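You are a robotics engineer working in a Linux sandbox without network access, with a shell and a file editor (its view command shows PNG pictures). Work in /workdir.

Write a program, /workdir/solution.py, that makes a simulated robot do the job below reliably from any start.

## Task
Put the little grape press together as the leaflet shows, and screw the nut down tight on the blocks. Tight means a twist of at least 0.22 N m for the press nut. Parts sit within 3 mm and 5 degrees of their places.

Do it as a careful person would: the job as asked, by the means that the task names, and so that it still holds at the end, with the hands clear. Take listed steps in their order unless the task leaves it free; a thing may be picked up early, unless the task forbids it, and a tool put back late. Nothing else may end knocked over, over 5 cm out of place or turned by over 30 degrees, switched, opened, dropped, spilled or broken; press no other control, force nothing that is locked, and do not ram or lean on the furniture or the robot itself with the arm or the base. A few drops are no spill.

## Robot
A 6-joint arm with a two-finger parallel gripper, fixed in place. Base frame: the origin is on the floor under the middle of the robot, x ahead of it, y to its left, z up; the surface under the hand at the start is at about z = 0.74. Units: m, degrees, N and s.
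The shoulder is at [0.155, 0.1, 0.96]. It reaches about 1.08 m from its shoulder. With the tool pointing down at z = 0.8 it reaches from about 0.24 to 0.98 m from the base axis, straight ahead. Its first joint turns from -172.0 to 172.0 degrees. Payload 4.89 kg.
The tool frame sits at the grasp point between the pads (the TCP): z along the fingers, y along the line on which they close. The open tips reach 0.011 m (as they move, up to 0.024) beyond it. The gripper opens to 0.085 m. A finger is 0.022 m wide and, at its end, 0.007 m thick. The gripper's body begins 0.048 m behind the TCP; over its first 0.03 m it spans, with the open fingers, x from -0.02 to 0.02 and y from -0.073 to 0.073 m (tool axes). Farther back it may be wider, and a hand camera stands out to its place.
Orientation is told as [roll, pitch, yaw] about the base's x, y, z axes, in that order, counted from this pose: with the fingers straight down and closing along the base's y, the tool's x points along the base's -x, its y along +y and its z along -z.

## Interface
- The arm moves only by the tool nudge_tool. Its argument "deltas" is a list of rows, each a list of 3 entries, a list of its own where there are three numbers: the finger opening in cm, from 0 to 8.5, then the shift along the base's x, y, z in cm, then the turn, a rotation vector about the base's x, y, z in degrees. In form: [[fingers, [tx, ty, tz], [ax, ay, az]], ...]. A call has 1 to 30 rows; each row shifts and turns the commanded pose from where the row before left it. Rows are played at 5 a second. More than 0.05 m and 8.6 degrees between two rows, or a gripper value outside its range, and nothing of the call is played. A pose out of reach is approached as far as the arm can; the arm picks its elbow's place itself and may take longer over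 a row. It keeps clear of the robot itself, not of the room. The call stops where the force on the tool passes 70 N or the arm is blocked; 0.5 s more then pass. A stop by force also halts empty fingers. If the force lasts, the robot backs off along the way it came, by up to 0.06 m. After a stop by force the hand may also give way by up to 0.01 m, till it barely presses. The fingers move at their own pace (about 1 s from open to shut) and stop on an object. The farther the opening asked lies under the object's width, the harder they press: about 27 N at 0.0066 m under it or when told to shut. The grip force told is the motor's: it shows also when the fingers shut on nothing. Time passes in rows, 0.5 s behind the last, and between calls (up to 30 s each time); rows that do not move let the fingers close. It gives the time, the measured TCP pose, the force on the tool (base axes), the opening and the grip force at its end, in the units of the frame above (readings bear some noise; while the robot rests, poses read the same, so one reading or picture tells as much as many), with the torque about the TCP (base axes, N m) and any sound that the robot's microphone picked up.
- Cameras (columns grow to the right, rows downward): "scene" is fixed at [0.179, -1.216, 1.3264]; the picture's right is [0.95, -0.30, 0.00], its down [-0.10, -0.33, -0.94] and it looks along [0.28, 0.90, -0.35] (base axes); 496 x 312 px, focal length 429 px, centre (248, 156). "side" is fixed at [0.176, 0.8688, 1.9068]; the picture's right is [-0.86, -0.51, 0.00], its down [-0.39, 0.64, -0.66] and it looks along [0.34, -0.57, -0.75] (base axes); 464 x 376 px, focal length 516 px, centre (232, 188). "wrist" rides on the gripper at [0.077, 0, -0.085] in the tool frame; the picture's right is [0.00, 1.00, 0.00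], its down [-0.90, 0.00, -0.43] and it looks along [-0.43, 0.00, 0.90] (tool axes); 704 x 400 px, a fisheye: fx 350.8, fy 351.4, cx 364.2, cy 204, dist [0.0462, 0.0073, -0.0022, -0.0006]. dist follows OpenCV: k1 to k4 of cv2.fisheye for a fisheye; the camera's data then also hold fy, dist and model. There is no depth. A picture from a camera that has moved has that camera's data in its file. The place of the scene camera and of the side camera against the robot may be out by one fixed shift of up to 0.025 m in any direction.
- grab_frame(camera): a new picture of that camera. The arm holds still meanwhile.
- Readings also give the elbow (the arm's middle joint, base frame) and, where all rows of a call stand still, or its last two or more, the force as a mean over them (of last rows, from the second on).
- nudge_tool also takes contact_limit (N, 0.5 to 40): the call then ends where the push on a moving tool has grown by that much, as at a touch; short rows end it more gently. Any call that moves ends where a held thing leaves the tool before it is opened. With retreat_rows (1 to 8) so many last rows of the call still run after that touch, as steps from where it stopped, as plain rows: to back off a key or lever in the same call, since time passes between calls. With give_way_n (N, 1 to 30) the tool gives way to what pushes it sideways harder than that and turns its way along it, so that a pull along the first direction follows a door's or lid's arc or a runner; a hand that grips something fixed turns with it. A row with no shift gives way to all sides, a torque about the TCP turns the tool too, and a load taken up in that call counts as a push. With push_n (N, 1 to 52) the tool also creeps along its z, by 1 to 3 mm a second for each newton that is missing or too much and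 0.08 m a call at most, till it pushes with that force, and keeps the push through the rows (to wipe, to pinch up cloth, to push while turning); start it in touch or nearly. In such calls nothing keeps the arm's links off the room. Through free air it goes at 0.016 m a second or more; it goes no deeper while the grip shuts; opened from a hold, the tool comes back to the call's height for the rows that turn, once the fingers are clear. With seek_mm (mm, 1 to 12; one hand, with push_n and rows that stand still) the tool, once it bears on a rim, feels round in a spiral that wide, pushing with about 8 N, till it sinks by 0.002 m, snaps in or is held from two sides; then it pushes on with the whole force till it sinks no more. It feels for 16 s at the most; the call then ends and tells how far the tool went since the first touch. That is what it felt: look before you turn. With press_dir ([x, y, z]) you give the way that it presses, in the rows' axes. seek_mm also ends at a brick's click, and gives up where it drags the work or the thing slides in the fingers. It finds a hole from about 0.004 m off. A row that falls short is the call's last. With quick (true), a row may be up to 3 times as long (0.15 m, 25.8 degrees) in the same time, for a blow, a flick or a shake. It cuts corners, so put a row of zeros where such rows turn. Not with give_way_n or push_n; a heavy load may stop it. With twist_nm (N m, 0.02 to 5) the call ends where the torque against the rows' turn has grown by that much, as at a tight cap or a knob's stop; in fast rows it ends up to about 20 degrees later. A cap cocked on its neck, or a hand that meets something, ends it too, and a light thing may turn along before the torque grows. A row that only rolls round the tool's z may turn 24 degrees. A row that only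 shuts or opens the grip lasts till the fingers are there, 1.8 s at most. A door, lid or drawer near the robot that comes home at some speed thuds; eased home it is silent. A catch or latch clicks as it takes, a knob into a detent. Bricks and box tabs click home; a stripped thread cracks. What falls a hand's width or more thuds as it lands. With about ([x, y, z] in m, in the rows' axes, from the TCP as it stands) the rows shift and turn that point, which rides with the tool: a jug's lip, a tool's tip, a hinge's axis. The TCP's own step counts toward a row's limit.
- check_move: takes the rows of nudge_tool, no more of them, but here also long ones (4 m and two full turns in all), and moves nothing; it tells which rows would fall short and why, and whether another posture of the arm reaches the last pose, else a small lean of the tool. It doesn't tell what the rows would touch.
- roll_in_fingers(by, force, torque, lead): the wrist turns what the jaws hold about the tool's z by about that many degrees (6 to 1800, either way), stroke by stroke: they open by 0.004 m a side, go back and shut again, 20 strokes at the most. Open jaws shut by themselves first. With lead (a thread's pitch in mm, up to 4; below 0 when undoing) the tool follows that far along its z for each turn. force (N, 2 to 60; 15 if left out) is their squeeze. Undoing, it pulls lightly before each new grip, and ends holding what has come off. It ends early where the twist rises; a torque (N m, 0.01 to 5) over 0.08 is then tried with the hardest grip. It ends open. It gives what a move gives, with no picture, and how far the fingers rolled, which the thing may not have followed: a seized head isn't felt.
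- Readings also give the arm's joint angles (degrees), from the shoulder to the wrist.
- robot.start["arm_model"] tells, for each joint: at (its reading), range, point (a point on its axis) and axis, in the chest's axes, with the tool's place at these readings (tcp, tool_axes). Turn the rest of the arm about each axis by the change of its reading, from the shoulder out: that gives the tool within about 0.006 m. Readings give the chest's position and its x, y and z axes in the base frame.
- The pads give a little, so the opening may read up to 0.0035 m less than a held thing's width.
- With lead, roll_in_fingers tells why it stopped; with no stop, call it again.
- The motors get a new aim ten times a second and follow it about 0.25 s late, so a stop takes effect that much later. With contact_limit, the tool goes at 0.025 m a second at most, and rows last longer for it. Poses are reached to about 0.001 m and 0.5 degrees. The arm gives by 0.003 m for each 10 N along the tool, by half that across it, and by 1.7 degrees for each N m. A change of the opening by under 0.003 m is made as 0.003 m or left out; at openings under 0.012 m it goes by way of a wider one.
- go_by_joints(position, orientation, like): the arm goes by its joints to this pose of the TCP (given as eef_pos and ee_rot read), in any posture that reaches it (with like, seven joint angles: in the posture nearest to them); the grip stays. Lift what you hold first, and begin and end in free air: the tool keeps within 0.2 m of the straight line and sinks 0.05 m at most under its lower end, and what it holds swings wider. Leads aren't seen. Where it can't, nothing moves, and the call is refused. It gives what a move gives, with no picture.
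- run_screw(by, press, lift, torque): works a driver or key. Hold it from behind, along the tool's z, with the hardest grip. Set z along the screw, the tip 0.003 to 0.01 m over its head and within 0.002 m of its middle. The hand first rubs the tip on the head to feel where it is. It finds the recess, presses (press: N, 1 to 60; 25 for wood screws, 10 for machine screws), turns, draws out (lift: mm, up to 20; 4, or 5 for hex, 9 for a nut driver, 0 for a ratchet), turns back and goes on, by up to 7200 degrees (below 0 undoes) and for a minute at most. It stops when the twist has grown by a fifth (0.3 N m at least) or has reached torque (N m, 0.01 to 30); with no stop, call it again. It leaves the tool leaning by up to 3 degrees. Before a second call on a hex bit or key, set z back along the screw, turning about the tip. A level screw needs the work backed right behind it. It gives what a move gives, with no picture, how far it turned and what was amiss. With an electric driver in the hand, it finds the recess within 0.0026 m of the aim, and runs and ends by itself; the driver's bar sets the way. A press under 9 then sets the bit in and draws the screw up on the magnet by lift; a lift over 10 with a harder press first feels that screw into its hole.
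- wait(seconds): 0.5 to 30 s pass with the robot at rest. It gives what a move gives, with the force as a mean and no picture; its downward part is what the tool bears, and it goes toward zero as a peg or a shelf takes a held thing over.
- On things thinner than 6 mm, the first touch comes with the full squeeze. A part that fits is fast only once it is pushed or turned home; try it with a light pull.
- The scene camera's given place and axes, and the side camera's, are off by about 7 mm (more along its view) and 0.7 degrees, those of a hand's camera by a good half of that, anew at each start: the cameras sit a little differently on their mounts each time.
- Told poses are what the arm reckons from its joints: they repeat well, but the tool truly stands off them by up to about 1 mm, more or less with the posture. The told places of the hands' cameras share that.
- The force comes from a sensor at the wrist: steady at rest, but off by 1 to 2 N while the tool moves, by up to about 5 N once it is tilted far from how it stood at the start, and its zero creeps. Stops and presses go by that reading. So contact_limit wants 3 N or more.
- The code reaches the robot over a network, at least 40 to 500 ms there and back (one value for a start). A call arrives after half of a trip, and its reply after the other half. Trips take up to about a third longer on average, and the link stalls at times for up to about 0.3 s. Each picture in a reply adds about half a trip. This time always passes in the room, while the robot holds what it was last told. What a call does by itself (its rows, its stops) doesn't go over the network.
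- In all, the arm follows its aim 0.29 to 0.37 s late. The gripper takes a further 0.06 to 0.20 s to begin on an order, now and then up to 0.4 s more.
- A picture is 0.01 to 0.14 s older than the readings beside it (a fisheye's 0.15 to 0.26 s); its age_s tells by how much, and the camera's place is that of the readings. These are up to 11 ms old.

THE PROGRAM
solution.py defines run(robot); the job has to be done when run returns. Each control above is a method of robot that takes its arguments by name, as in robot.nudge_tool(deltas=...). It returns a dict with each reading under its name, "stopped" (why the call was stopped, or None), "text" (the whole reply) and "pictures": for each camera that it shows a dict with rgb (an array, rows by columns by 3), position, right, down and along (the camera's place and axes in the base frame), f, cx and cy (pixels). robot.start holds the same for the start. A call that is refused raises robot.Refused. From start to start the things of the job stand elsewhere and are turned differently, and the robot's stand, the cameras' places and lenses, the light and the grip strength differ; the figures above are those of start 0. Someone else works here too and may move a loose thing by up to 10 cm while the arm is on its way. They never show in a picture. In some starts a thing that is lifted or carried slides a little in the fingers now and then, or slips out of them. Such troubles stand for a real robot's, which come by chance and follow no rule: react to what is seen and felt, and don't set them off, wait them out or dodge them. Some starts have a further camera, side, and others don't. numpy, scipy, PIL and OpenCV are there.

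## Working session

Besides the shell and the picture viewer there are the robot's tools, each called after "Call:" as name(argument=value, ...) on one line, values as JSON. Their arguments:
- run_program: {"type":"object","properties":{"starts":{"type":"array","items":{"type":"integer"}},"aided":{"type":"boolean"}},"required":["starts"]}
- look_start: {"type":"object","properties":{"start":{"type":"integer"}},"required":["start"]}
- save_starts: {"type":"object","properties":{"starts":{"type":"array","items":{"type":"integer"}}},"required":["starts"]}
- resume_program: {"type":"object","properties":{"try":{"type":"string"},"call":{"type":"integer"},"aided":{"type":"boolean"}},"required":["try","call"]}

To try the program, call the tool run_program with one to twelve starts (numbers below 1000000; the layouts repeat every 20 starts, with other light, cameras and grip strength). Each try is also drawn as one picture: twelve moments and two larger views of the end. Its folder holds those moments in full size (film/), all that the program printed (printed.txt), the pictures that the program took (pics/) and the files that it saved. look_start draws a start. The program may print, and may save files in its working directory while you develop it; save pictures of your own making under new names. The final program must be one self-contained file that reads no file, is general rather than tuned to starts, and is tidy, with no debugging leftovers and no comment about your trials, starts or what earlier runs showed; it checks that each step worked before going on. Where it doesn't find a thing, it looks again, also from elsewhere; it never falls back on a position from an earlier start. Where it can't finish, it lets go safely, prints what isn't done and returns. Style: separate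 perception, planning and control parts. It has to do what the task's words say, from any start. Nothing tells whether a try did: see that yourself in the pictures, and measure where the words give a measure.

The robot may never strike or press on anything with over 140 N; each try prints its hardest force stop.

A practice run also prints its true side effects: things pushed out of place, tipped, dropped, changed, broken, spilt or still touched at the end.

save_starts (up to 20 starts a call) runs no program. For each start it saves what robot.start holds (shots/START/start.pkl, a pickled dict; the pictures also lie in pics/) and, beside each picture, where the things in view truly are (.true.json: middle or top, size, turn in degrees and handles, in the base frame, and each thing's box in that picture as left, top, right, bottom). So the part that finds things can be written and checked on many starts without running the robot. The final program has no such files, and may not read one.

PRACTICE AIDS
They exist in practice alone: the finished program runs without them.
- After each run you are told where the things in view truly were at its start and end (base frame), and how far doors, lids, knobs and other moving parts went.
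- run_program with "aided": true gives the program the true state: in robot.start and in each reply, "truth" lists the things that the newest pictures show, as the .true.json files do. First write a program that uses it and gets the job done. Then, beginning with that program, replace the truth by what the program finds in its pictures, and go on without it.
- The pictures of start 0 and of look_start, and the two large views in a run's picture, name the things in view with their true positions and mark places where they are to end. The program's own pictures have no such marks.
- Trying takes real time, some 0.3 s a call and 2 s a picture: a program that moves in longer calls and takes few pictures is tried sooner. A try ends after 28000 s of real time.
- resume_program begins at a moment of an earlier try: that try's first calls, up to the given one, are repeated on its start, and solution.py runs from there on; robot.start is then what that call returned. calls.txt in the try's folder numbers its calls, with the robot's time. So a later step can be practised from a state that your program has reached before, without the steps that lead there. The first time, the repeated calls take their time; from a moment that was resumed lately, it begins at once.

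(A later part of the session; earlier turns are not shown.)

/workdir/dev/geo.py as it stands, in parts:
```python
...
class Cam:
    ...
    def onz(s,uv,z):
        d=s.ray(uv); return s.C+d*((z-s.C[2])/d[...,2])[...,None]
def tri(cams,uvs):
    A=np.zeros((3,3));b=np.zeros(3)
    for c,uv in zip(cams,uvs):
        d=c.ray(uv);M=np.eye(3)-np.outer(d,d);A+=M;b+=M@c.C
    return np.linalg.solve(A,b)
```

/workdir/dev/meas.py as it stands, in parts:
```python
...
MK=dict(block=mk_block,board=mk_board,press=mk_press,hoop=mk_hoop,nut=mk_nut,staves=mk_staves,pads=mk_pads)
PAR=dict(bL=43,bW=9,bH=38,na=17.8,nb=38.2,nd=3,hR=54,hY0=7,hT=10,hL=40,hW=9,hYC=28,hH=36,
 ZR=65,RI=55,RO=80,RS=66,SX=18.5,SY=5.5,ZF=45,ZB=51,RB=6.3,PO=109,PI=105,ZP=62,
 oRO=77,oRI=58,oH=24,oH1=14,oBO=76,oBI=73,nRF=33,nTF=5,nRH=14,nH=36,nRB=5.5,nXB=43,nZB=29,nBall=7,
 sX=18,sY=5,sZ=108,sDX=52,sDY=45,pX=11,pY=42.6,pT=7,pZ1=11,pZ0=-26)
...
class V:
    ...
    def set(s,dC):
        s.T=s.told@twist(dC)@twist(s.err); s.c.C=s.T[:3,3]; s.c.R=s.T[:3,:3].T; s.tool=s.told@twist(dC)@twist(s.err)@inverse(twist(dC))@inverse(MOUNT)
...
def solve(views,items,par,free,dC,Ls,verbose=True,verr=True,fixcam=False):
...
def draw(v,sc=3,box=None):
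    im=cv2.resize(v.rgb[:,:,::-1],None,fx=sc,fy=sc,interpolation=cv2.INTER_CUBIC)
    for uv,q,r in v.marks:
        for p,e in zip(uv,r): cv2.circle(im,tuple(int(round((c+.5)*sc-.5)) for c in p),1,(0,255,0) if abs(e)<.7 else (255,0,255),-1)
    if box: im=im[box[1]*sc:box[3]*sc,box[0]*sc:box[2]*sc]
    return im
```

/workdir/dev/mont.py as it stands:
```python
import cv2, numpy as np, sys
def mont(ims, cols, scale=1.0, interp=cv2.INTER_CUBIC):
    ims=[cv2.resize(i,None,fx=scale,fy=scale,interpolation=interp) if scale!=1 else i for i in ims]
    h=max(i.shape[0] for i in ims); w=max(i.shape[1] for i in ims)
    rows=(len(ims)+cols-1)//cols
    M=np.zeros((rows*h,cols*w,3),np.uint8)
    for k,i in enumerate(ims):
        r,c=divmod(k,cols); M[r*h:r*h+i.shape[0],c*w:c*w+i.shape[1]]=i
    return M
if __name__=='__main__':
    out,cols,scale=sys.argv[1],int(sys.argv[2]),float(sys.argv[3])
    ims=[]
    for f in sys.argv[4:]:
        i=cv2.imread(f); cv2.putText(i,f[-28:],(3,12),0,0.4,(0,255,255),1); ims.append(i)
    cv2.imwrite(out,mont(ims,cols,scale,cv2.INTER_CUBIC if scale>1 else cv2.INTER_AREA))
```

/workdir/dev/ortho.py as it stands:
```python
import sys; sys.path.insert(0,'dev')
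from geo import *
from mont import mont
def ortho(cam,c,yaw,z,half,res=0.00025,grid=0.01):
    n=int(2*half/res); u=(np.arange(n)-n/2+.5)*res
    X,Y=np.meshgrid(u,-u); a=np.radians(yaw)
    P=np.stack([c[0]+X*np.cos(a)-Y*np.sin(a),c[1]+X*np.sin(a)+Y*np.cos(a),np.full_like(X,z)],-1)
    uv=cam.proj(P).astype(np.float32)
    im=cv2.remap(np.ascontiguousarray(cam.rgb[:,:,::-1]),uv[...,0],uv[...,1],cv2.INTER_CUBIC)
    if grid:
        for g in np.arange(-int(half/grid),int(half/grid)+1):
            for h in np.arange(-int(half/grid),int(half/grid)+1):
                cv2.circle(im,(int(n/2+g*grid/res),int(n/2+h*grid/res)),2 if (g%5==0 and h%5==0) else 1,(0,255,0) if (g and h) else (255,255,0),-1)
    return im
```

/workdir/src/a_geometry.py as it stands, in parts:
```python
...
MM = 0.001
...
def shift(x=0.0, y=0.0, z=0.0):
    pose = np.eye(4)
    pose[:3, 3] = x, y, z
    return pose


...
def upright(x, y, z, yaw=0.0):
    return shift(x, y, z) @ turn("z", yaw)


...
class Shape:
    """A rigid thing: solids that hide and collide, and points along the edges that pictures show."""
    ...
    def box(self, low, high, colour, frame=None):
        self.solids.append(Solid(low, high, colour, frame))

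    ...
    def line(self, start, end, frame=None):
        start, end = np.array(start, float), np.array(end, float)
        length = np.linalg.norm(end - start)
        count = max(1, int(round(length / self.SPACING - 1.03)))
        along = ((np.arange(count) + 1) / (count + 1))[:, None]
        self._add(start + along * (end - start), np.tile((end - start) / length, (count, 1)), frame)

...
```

View /workdir/tmp/a.png

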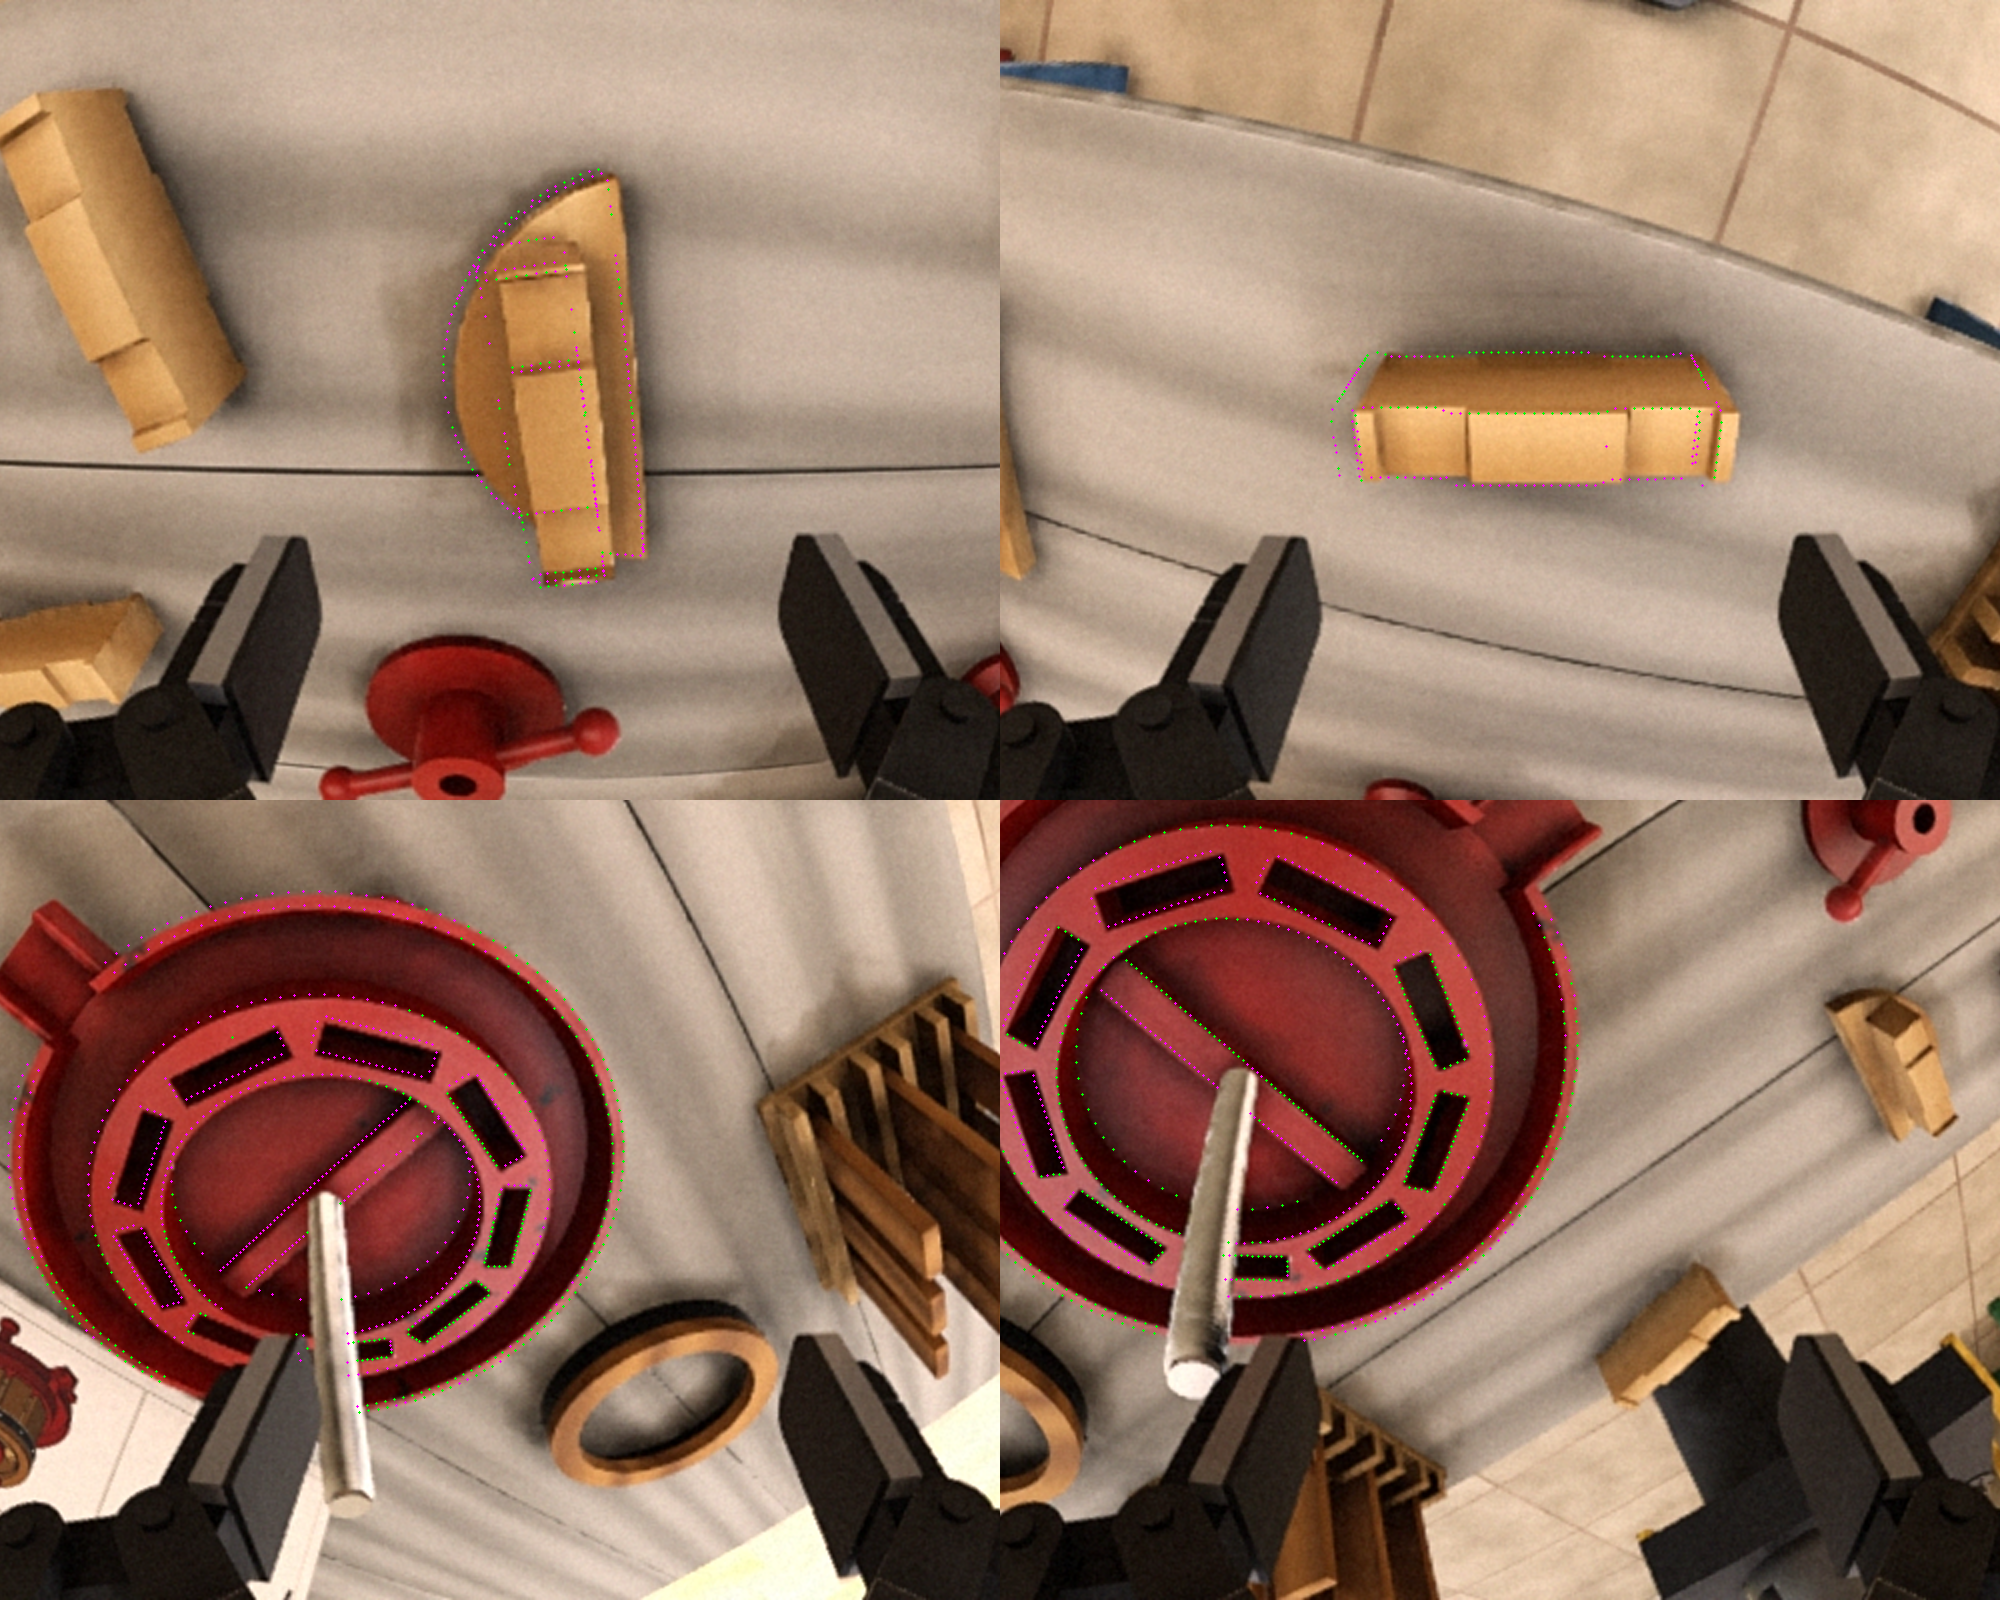

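```bash
cd /workdir; cat > tmp/m1.py <<'E'
exec(open('/workdir/dev/meas.py').read())
S=pickle.load(open('runs/003_start3/shots.pkl','rb')); views=[V(s) for s in S]
items=[['press',upright(.729,.006,.74,4)@shift(0,.013,0),range(14,21)],['block',upright(.457,-.023,.74,106),range(6,10)],['board',upright(.526,-.214,.74,-173)@shift(0,-.0305,0),range(0,6)]]
par=dict(PAR); dC=np.array([-.004,0,0,0,0,0.])
dC=solve(views,items[:1],par,[],dC,[8,8,6,6,4,4],verr=False)
dC=solve(views,items,par,[],dC,[6,6,4,4],verr=False)
fr=['ZR','RI','RO','RS','SX','SY','ZF','ZB','RB','PO','PI','ZP','na','nb','nd','hR','hY0','hT','hL','hW','hYC']
dC=solve(views,items,par,fr,dC,[5,5,4,4,3,3,3,2,2,2])
items.append(['pads',None,[1,7]])
dC=solve(views,items,par,['pX','pY','pT','pZ1'],dC,[8,8,5,5,4,4,3,3,3,2,2,2],fixcam=True)
cv2.imwrite('tmp/a.png',mont([draw(views[i],2,(100,0,600,400)) for i in (1,7,15,17)],2))
pickle.dump((items,par,dC),open('tmp/m1.pkl','wb'))
print(np.array([np.r_[v.err[:3]*1e3,np.degrees(v.err[3:])] for v in views[:21]]).round(2))
E
time python3 tmp/m1.py
```

```text
dC [-3.14 -1.26 -2.81] [-0.03 -0.05 -0.12] {'press': (6611, 0.65)}
{}
[('press', [0.7288, 0.02], 3.6)]
dC [-3.96 -1.52 -3.  ] [-0.07  0.15 -0.19] {'board': (2031, 0.72), 'block': (842, 0.53), 'press': (6603, 0.67)}
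{}
[('press', [0.7287, 0.0201], 3.74), ('block', [0.4569, -0.0226], 106.05), ('board', [0.5219, -0.1829], -172.4)]
dC [-3.4  -1.11 -2.37] [ 0.05 -0.07  0.05] {'board': (1979, 0.36), 'block': (824, 0.28), 'press': (6569, 0.12)}
{'ZR': 64.85, 'RI': 55.47, 'RO': 80.3, 'RS': 65.21, 'SX': 18.38, 'SY': 5.33, 'ZF': 44.78, 'ZB': 53.4, 'RB': 6.65, 'PO': 109.22, 'PI': 105.08, 'ZP': 60.75, 'na': 17.31, 'nb': 38.36, 'nd': 3.31, 'hR': 54.31, 'hY0': 7.84, 'hT': 11.35, 'hL': 40.02, 'hW': 8.98, 'hYC': 28.03}
[('press', [0.7289, 0.0199], 3.44), ('block', [0.4571, -0.0225], 105.71), ('board', [0.5222, -0.1826], -172.73)]
dC [-3.4  -1.11 -2.37] [ 0.05 -0.07  0.05] {'board': (1975, 0.36), 'pads': (200, 0.18), 'block': (824, 0.28), 'press': (6569, 0.12)}
{'pX': 12.49, 'pY': 42.95, 'pT': 5.72, 'pZ1': 10.43}
[('press', [0.7289, 0.0199], 3.44), ('block', [0.4571, -0.0225], 105.71), ('board', [0.5222, -0.1826], -172.73)]
[[-0.07 -0.07  0.04  0.   -0.   -0.  ]
 [ 0.08  0.03  0.03 -0.    0.    0.  ]
 [-0.21 -0.12  0.03  0.01 -0.01  0.  ]
 [-0.05  0.11 -0.07 -0.01 -0.   -0.  ]
 [-0.21 -0.03 -0.07  0.   -0.01  0.  ]
 [ 0.02  0.   -0.01  0.    0.   -0.  ]
 [-0.07 -0.13  0.01  0.01 -0.    0.  ]
 [-0.1  -0.02 -0.06  0.   -0.01  0.  ]
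 [ 0.11  0.19  0.04 -0.01  0.01 -0.  ]
 [ 0.02  0.05  0.   -0.    0.    0.  ]
 [ 0.    0.    0.    0.    0.    0.  ]
 [ 0.    0.    0.    0.    0.    0.  ]
 [ 0.    0.    0.    0.    0.    0.  ]
 [ 0.    0.    0.    0.    0.    0.  ]
 [ 0.02 -0.27  0.06  0.02 -0.    0.  ]
 [ 0.01 -0.03  0.03  0.01  0.    0.  ]
 [ 0.1   0.22  0.11 -0.01  0.01 -0.01]
 [ 0.02  0.03 -0.21 -0.    0.    0.01]
 [ 0.18  0.03 -0.14 -0.01  0.01  0.01]
 [ 0.02 -0.01  0.17 -0.01 -0.   -0.01]
 [ 0.09 -0.03  0.1   0.    0.01 -0.01]]
real	0m3.964s
user	0m7.526s
sys	0m0.152s
```

View /workdir/tmp/a.png

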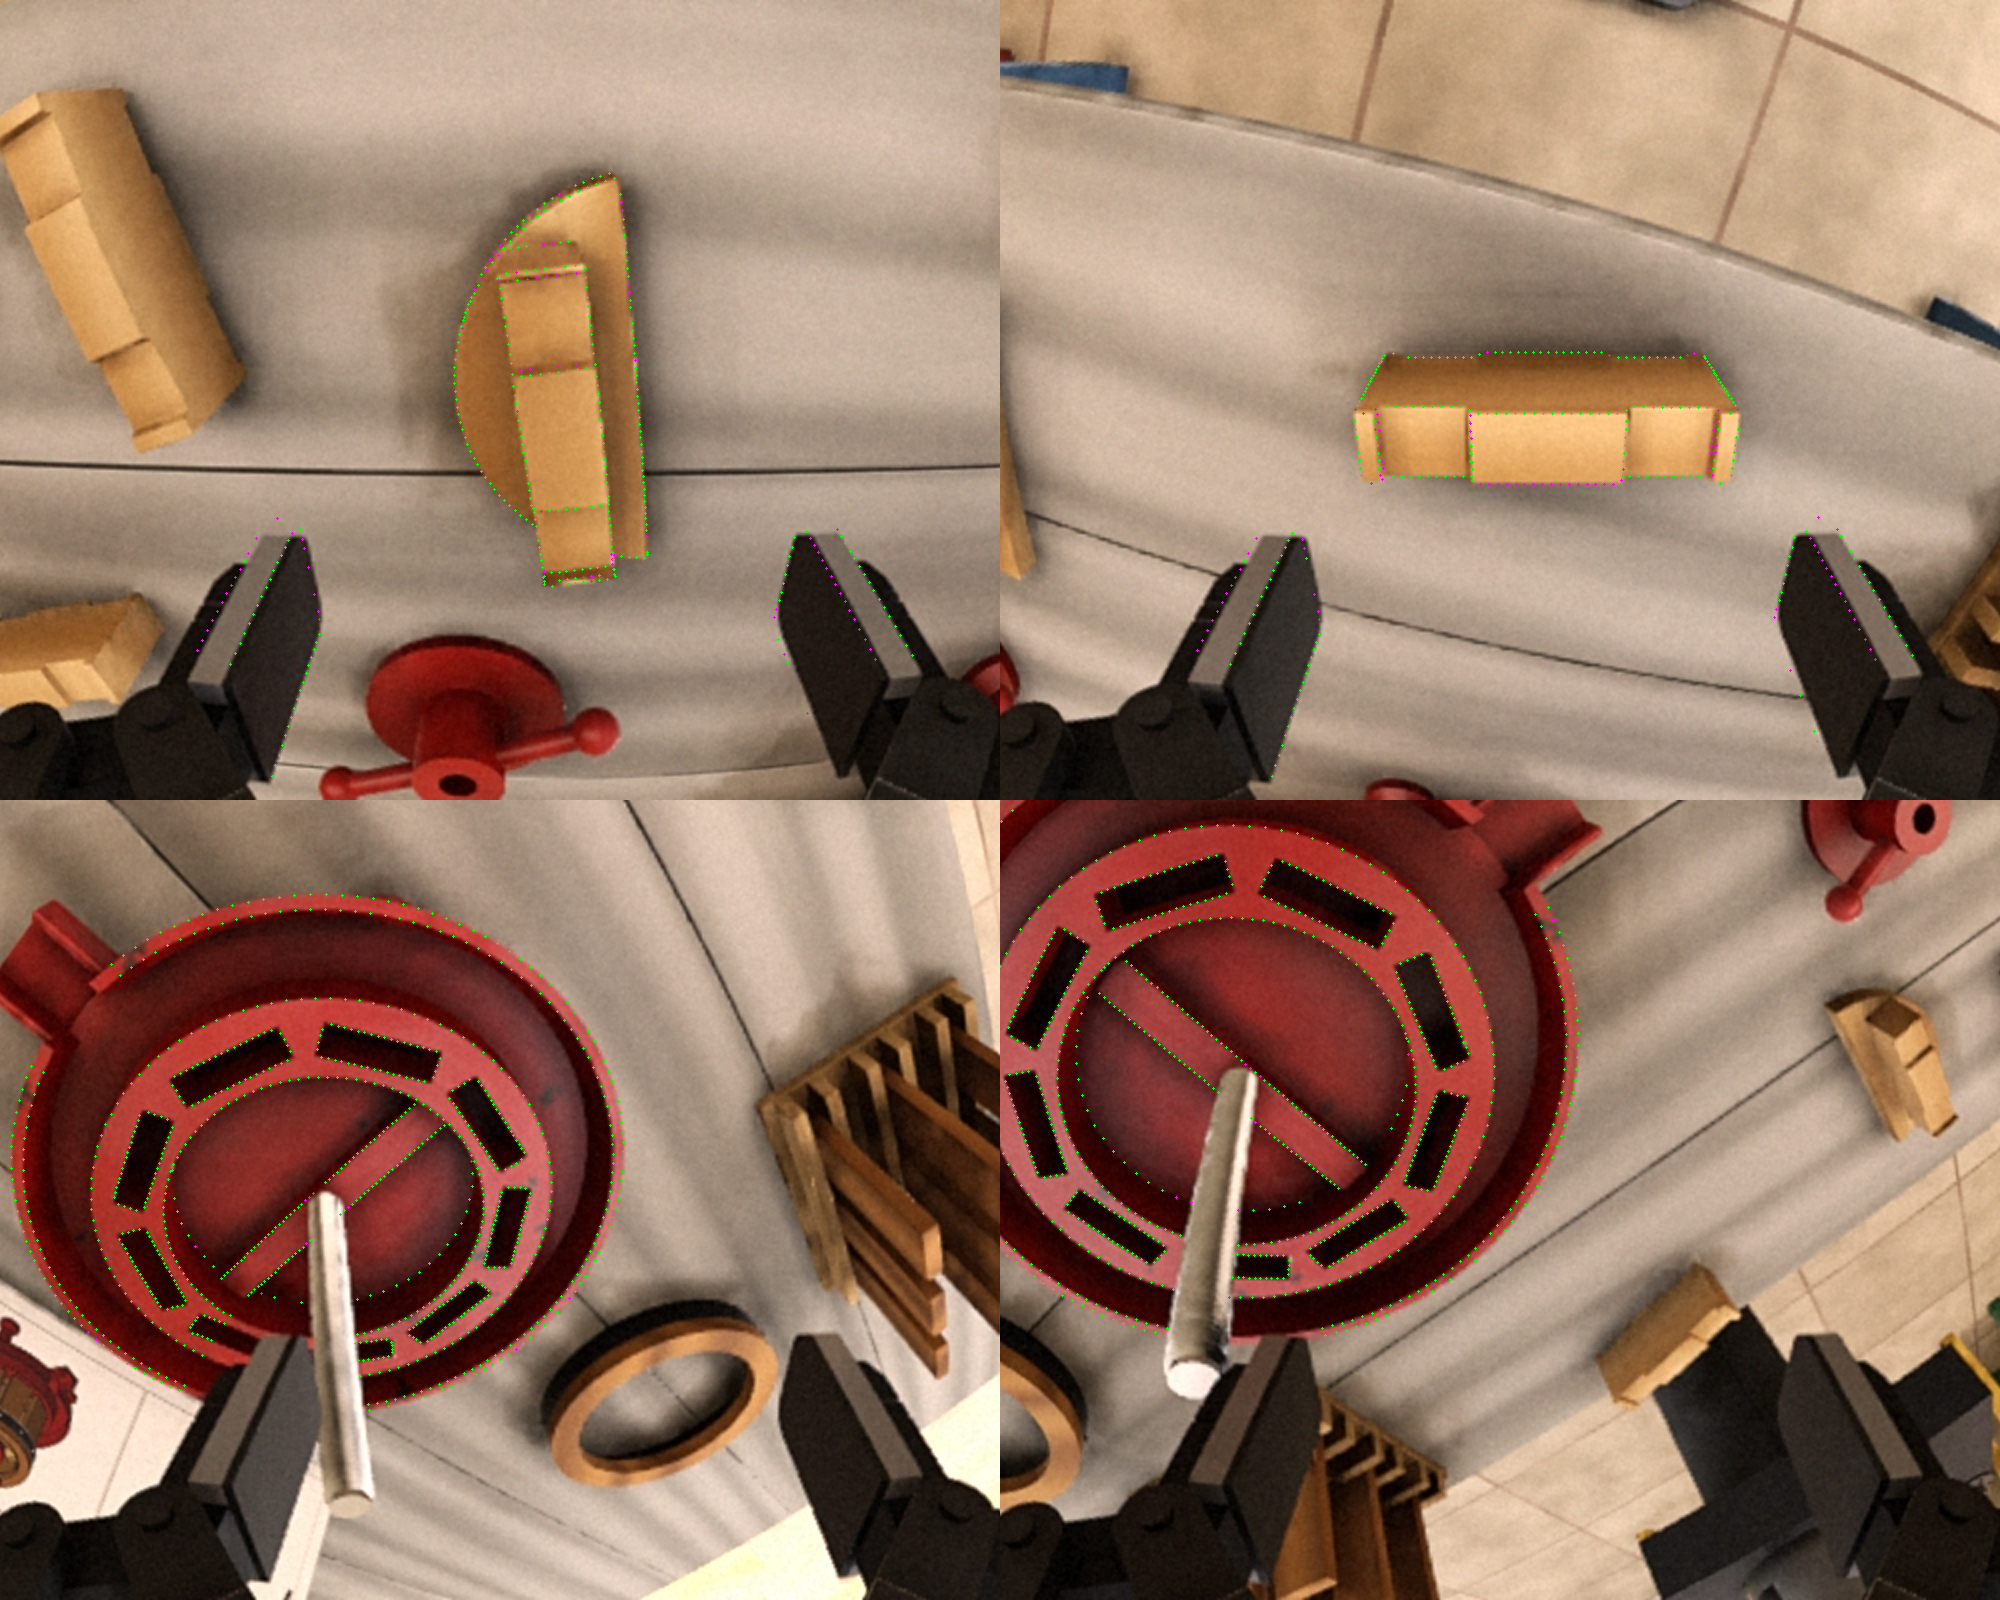

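```bash
cd /workdir; cat > tmp/m2.py <<'E'
exec(open('/workdir/dev/meas.py').read())
from geo import tri
S=pickle.load(open('runs/003_start3/shots.pkl','rb')); views=[V(s) for s in S]
items,par,dC=pickle.load(open('tmp/m1.pkl','rb'))
for v in views: v.set(dC)
f=lambda x,y,c,r:((x-669*c)/.95,(y-380*r)/.95)
cams=[views[i].c for i in (10,11,12,13)]
top=tri(cams,[f(306,241,0,0),f(953,234,1,0),f(1606,204,2,0),f(233,553,0,1)])
b1=tri(cams,[f(238,199,0,0),f(887,172,1,0),f(1543,143,2,0),f(246,466,0,1)])
b2=tri(cams,[f(329,252,0,0),f(991,251,1,0),f(1673,232,2,0),f(238,592,0,1)])
print(top,b1,b2,np.linalg.norm(b1-b2))
par.update(nH=(top[2]-.74)*1e3,nZB=((b1[2]+b2[2])/2-.74)*1e3,nXB=np.linalg.norm(b1-b2)*500)
d=b2-b1
items=[['nut',upright(top[0],top[1],.74,np.degrees(np.arctan2(d[1],d[0]))),[10,11,12,13,2,5]]]
solve(views,items,par,['nRF','nTF','nRH','nH','nRB','nXB','nZB','nBall'],dC,[8,8,6,6,5,4,4,3,3,2,2],fixcam=True)
ims=[draw(views[i],3,(190,90,420,300)) for i in (11,12,13)]
items=[['hoop',upright(.699,.292,.74,0),[21,22,23,24]]]
solve(views,items,par,['oRO','oRI','oH'],dC,[10,10,8,8,6,6],fixcam=True)
solve(views,items,par,['oRO','oRI','oH','oH1','oBO'],dC,[5,4,4,3,3,2,2],fixcam=True)
ims+=[draw(views[23],3,(210,90,470,300))]
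items=[['staves',upright(.505,.232,.74,-93),range(25,30)]]
solve(views,items,par,['sX','sY','sZ','sDX','sDY'],dC,[5,4,4,3,3,2,2],fixcam=True)
ims+=[draw(views[26],3,(150,50,410,260)),draw(views[29],3,(230,80,490,290))]
cv2.imwrite('tmp/a.png',mont(ims,3,.85))
pickle.dump((items,par,dC),open('tmp/m2.pkl','wb'))
E
time python3 tmp/m2.py
```

```text
[ 0.65313758 -0.24298198  0.77684278] [ 0.67067481 -0.28616932  0.76735108] [ 0.6347319  -0.19669872  0.76707137] 0.09642074378880974
dC [-3.4  -1.11 -2.37] [ 0.05 -0.07  0.05] {'nut': (1019, 0.17)}
{'nRF': 36.0, 'nTF': 5.95, 'nRH': 15.49, 'nH': 36.12, 'nRB': 6.19, 'nXB': 48.13, 'nZB': 26.92, 'nBall': 7.6}
[('nut', [0.653, -0.2416], 112.08)]
dC [-3.4  -1.11 -2.37] [ 0.05 -0.07  0.05] {'hoop': (1337, 2.01)}
{'oRO': 76.06, 'oRI': 57.83, 'oH': 23.71}
[('hoop', [0.6989, 0.2921], -0.2)]
dC [-3.4  -1.11 -2.37] [ 0.05 -0.07  0.05] {'hoop': (862, 0.95)}
{'oRO': 76.12, 'oRI': 57.7, 'oH': 23.36, 'oH1': 13.89, 'oBO': 76.16}
[('hoop', [0.6991, 0.2921], -0.17)]
dC [-3.4  -1.11 -2.37] [ 0.05 -0.07  0.05] {'staves': (3893, 0.35)}
{'sX': 17.46, 'sY': 4.53, 'sZ': 106.89, 'sDX': 52.12, 'sDY': 45.23}
[('staves', [0.5052, 0.2323], -93.17)]
real	0m1.157s
user	0m1.994s
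sys	0m0.149s
```

View /workdir/tmp/a.png

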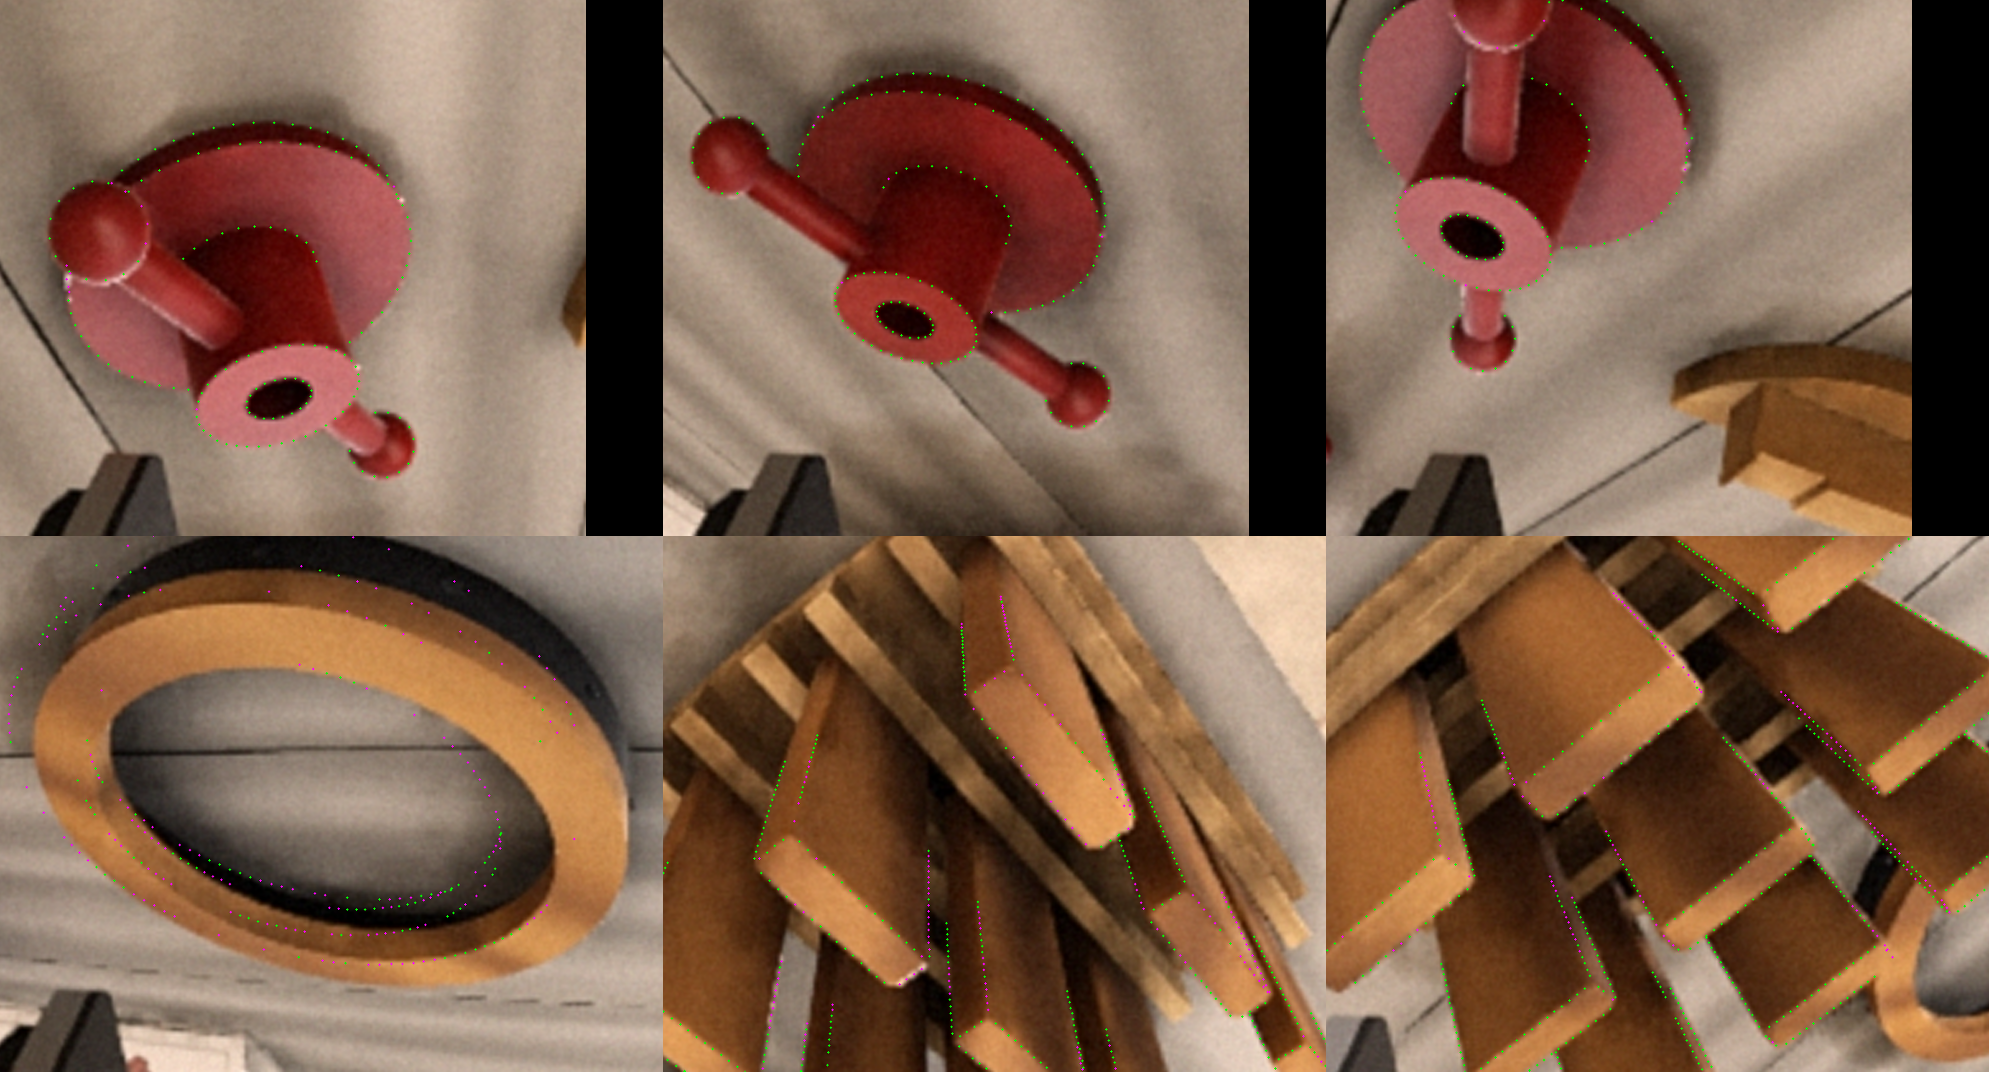

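```bash
cd /workdir; cat > tmp/m3.py <<'E'
exec(open('/workdir/dev/meas.py').read())
from geo import tri
S=pickle.load(open('runs/003_start3/shots.pkl','rb')); views=[V(s) for s in S]
items,par,dC=pickle.load(open('tmp/m2.pkl','rb'))
for v in views: v.set(dC)
p=views[23].c.onz([[210+35/2.55,90+(750-536)/2.55],[210+628/2.55,90+(820-536)/2.55]],.765); print(p,p.mean(0))
c=p.mean(0); par.update(oH=26,oH1=16)
items=[['hoop',upright(c[0],c[1],.74,0),[21,22,23,24]]]
solve(views,items,par,['oRO','oRI','oH'],dC,[14,14,12,10,10,8,8,6,6],fixcam=True)
solve(views,items,par,['oRO','oRI','oH','oH1','oBO','oBI'],dC,[5,4,4,3,3,2,2],fixcam=True)
ims=[draw(views[23],3,(210,70,470,300)),draw(views[24],3,(220,70,500,310))]
avg=np.mean([s['rgb'] for s in S[:9]],0); avg=(255*(avg/255)**.6).astype(np.uint8)
ims.append(cv2.resize(avg[250:400,150:280,::-1],None,fx=5,fy=5,interpolation=cv2.INTER_CUBIC))
cv2.imwrite('tmp/a.png',mont(ims,3,.8))
pickle.dump((items,par,dC),open('tmp/m3.pkl','wb'))
E
time python3 tmp/m3.py
```

```text
[[0.66817677 0.23187036 0.765     ]
 [0.69551372 0.38143382 0.765     ]] [0.68184524 0.30665209 0.765     ]
dC [-3.4  -1.11 -2.37] [ 0.05 -0.07  0.05] {'hoop': (1339, 2.11)}
{'oRO': 76.49, 'oRI': 58.64, 'oH': 25.69}
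[('hoop', [0.6832, 0.3072], -0.16)]
dC [-3.4  -1.11 -2.37] [ 0.05 -0.07  0.05] {'hoop': (790, 0.95)}
{'oRO': 76.54, 'oRI': 58.66, 'oH': 25.78, 'oH1': 15.94, 'oBO': 75.78, 'oBI': 73.17}
[('hoop', [0.6831, 0.3072], -0.1)]
real	0m0.648s
user	0m1.066s
sys	0m0.132s
```

View /workdir/tmp/a.png

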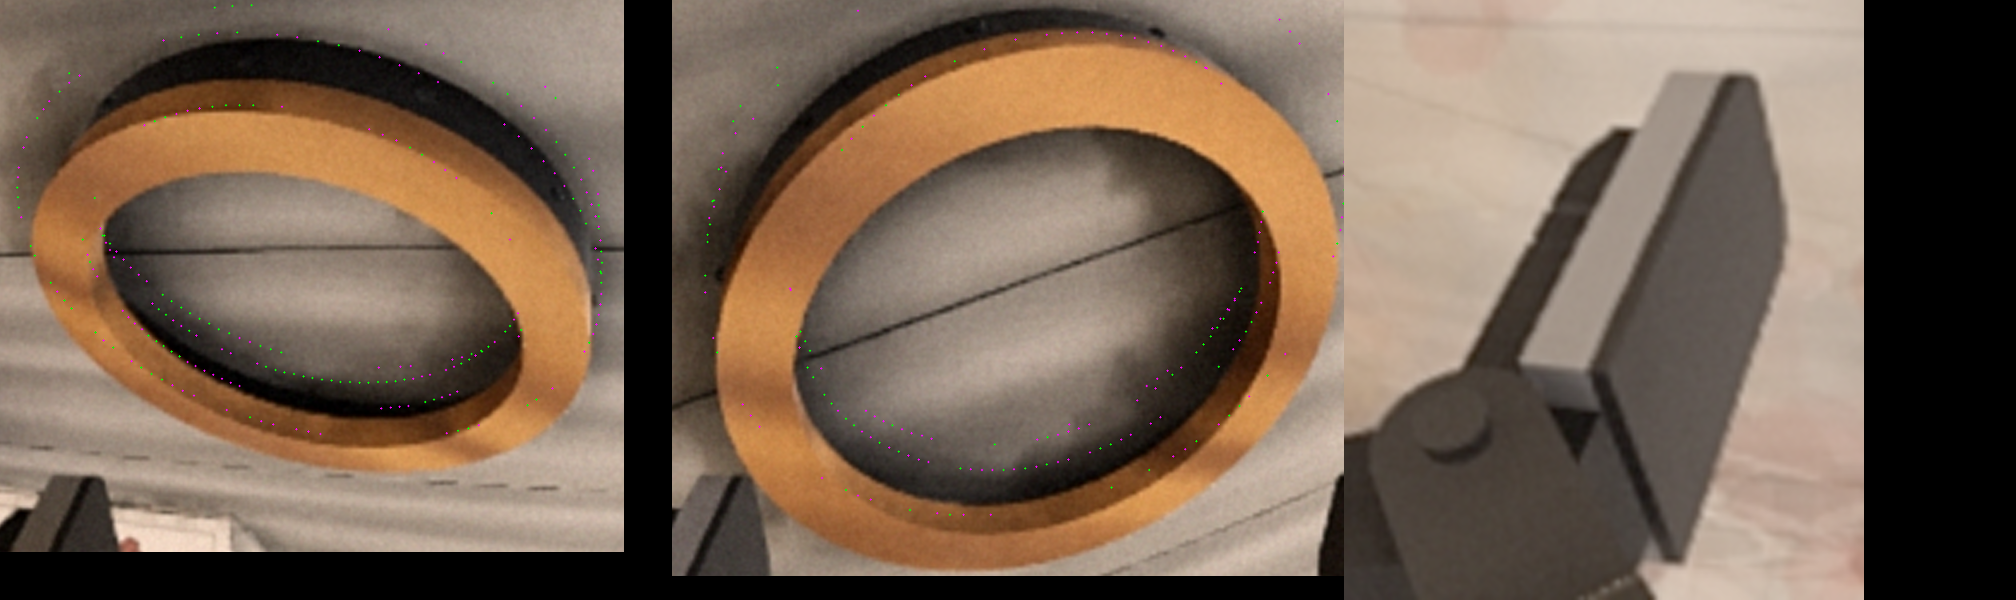

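```bash
cd /workdir; cat > tmp/m3.py <<'E'
exec(open('/workdir/dev/meas.py').read())
from scipy.optimize import least_squares
S=pickle.load(open('runs/003_start3/shots.pkl','rb')); views=[V(s) for s in S]
items,par,dC=pickle.load(open('tmp/m2.pkl','rb'))
for v in views: v.set(dC)
uv=np.array([(718,360),(965,570),(1338,190),(1230,530-190+0)])[:3]
uv=np.stack([220+(uv[:,0]-672)/2.4,70+uv[:,1]/2.4],1); p=views[24].c.onz(uv,.764)
r=least_squares(lambda x:np.hypot(p[:,0]-x[0],p[:,1]-x[1])-x[2],[.69,.3,.076]).x; print(r)
par.update(oH=24,oH1=14,oRO=r[2]*1e3)
items=[['hoop',upright(r[0],r[1],.74,0),[21,22,23,24]]]
solve(views,items,par,['oRO','oRI','oH'],dC,[8,8,8,8,6,6,6,6],fixcam=True)
solve(views,items,par,['oRO','oRI','oH','oH1','oBO','oBI'],dC,[5,4,4,3,3,2,2],fixcam=True)
ims=[draw(views[23],3,(210,70,470,300)),draw(views[24],3,(220,70,500,310))]
cv2.imwrite('tmp/a.png',mont(ims,2,.8))
pickle.dump((items,par,dC),open('tmp/m3.pkl','wb'))
E
time python3 tmp/m3.py
```

```text
[0.70691913 0.30442882 0.08143638]
dC [-3.4  -1.11 -2.37] [ 0.05 -0.07  0.05] {'hoop': (1510, 1.2)}
{'oRO': 80.19, 'oRI': 60.92, 'oH': 24.3}
[('hoop', [0.7062, 0.3038], -0.14)]
dC [-3.4  -1.11 -2.37] [ 0.05 -0.07  0.05] {'hoop': (1649, 0.19)}
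{'oRO': 79.04, 'oRI': 61.75, 'oH': 26.14, 'oH1': 15.07, 'oBO': 74.68, 'oBI': 74.89}
[('hoop', [0.7048, 0.3024], -0.3)]
real	0m0.844s
user	0m1.249s
sys	0m0.135s
```

View /workdir/tmp/a.png

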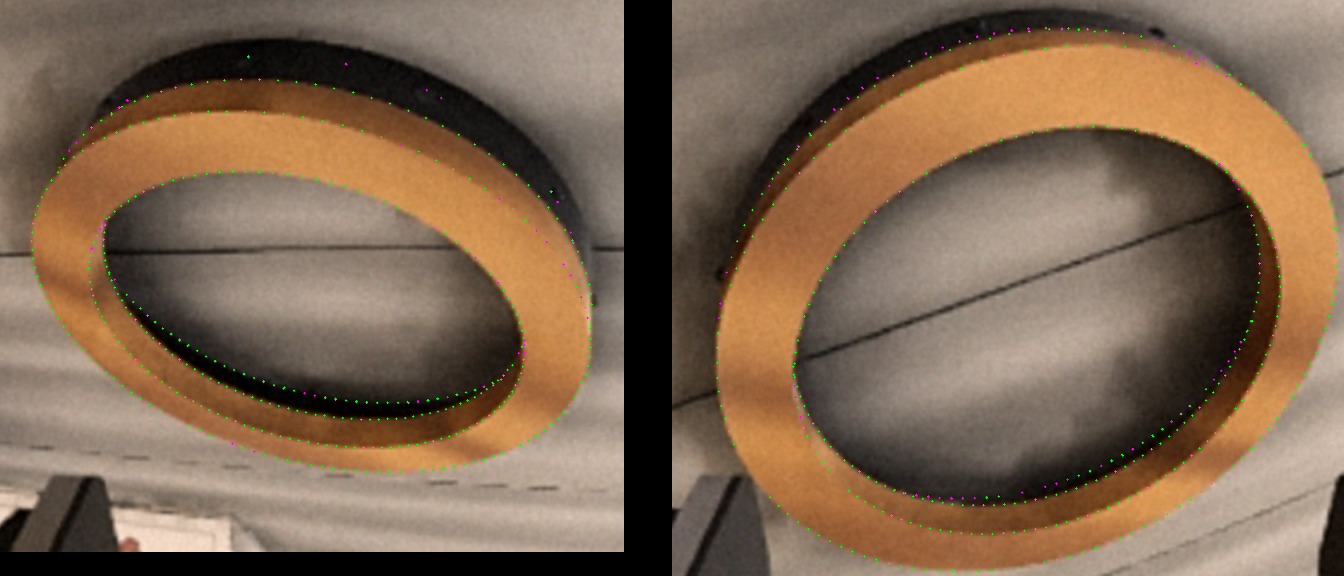

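```bash
cd /workdir; cat > tmp/m4.py <<'E'
exec(open('/workdir/dev/meas.py').read())
from geo import tri
sys.path.insert(0,'dev')
from ortho import ortho
S=pickle.load(open('runs/003_start3/shots.pkl','rb')); views=[V(s) for s in S]
items,par,dC=pickle.load(open('tmp/m3.pkl','rb'))
for v in views: v.set(dC)
def mk_pads(p):
    s=Shape('pads'); X,Y,T,Z1,T0,ox,oy,Z0=[p[k]*MM for k in('pX','pY','pT','pZ1','pT0','ox','oy','pZ0')]
    f=shift(ox,oy,0)
    for sg in(1,-1):
        a,b,c=sg*Y,sg*(Y+T),sg*(Y+T0)
        s.box((-X,min(a,b),Z0),(X,max(a,b),Z1),4,f)
        s.line((X,c,Z0),(X,c,Z1),f); s.line((X,b,Z0),(X,b,Z1),f); s.line((-X,a,Z0),(-X,a,Z1),f); s.line((X,a,Z1),(-X,a,Z1),f)
        for _ in range(3): s.line((X,c,Z1),(X,b,Z1),f); s.line((X,c,Z0),(X,b,Z0),f)
    return s
MK['pads']=mk_pads
par.update(pX=11,pY=42.65,pT=7.5,pT0=1.2,pZ1=11,ox=0,oy=-0.5,pZ0=-26.5)
it=[['pads',None,[1,7,2,3,4]]]
solve(views,it,par,['ox','oy','pZ1','pZ0'],dC,[5,4,4,3,3],fixcam=True)
solve(views,it,par,['ox','oy','pZ1','pY','pT','pT0','pZ0'],dC,[3,3,3,2,2,2,2,2],fixcam=True)
ims=[draw(views[1],4,(170,250,280,400)),draw(views[1],4,(470,250,580,400))]
ims+=[ortho(views[i].c,(.5052,.2323),-93.17,z,.1,.00033) for i,z in((26,.748),(26,.765),(25,.765),(29,.765))]
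cv2.imwrite('tmp/a.png',mont(ims,3))
E
time python3 tmp/m4.py
```

```text
dC [-3.4  -1.11 -2.37] [ 0.05 -0.07  0.05] {'pads': (710, 0.75)}
{'ox': -0.32, 'oy': -0.0, 'pZ1': 11.46, 'pZ0': -26.21}
[]
dC [-3.4  -1.11 -2.37] [ 0.05 -0.07  0.05] {'pads': (712, 0.1)}
{'ox': -0.76, 'oy': 0.49, 'pZ1': 11.79, 'pY': 43.14, 'pT': 6.79, 'pT0': 1.62, 'pZ0': -25.84}
[]
real	0m1.049s
user	0m1.051s
sys	0m0.289s
```

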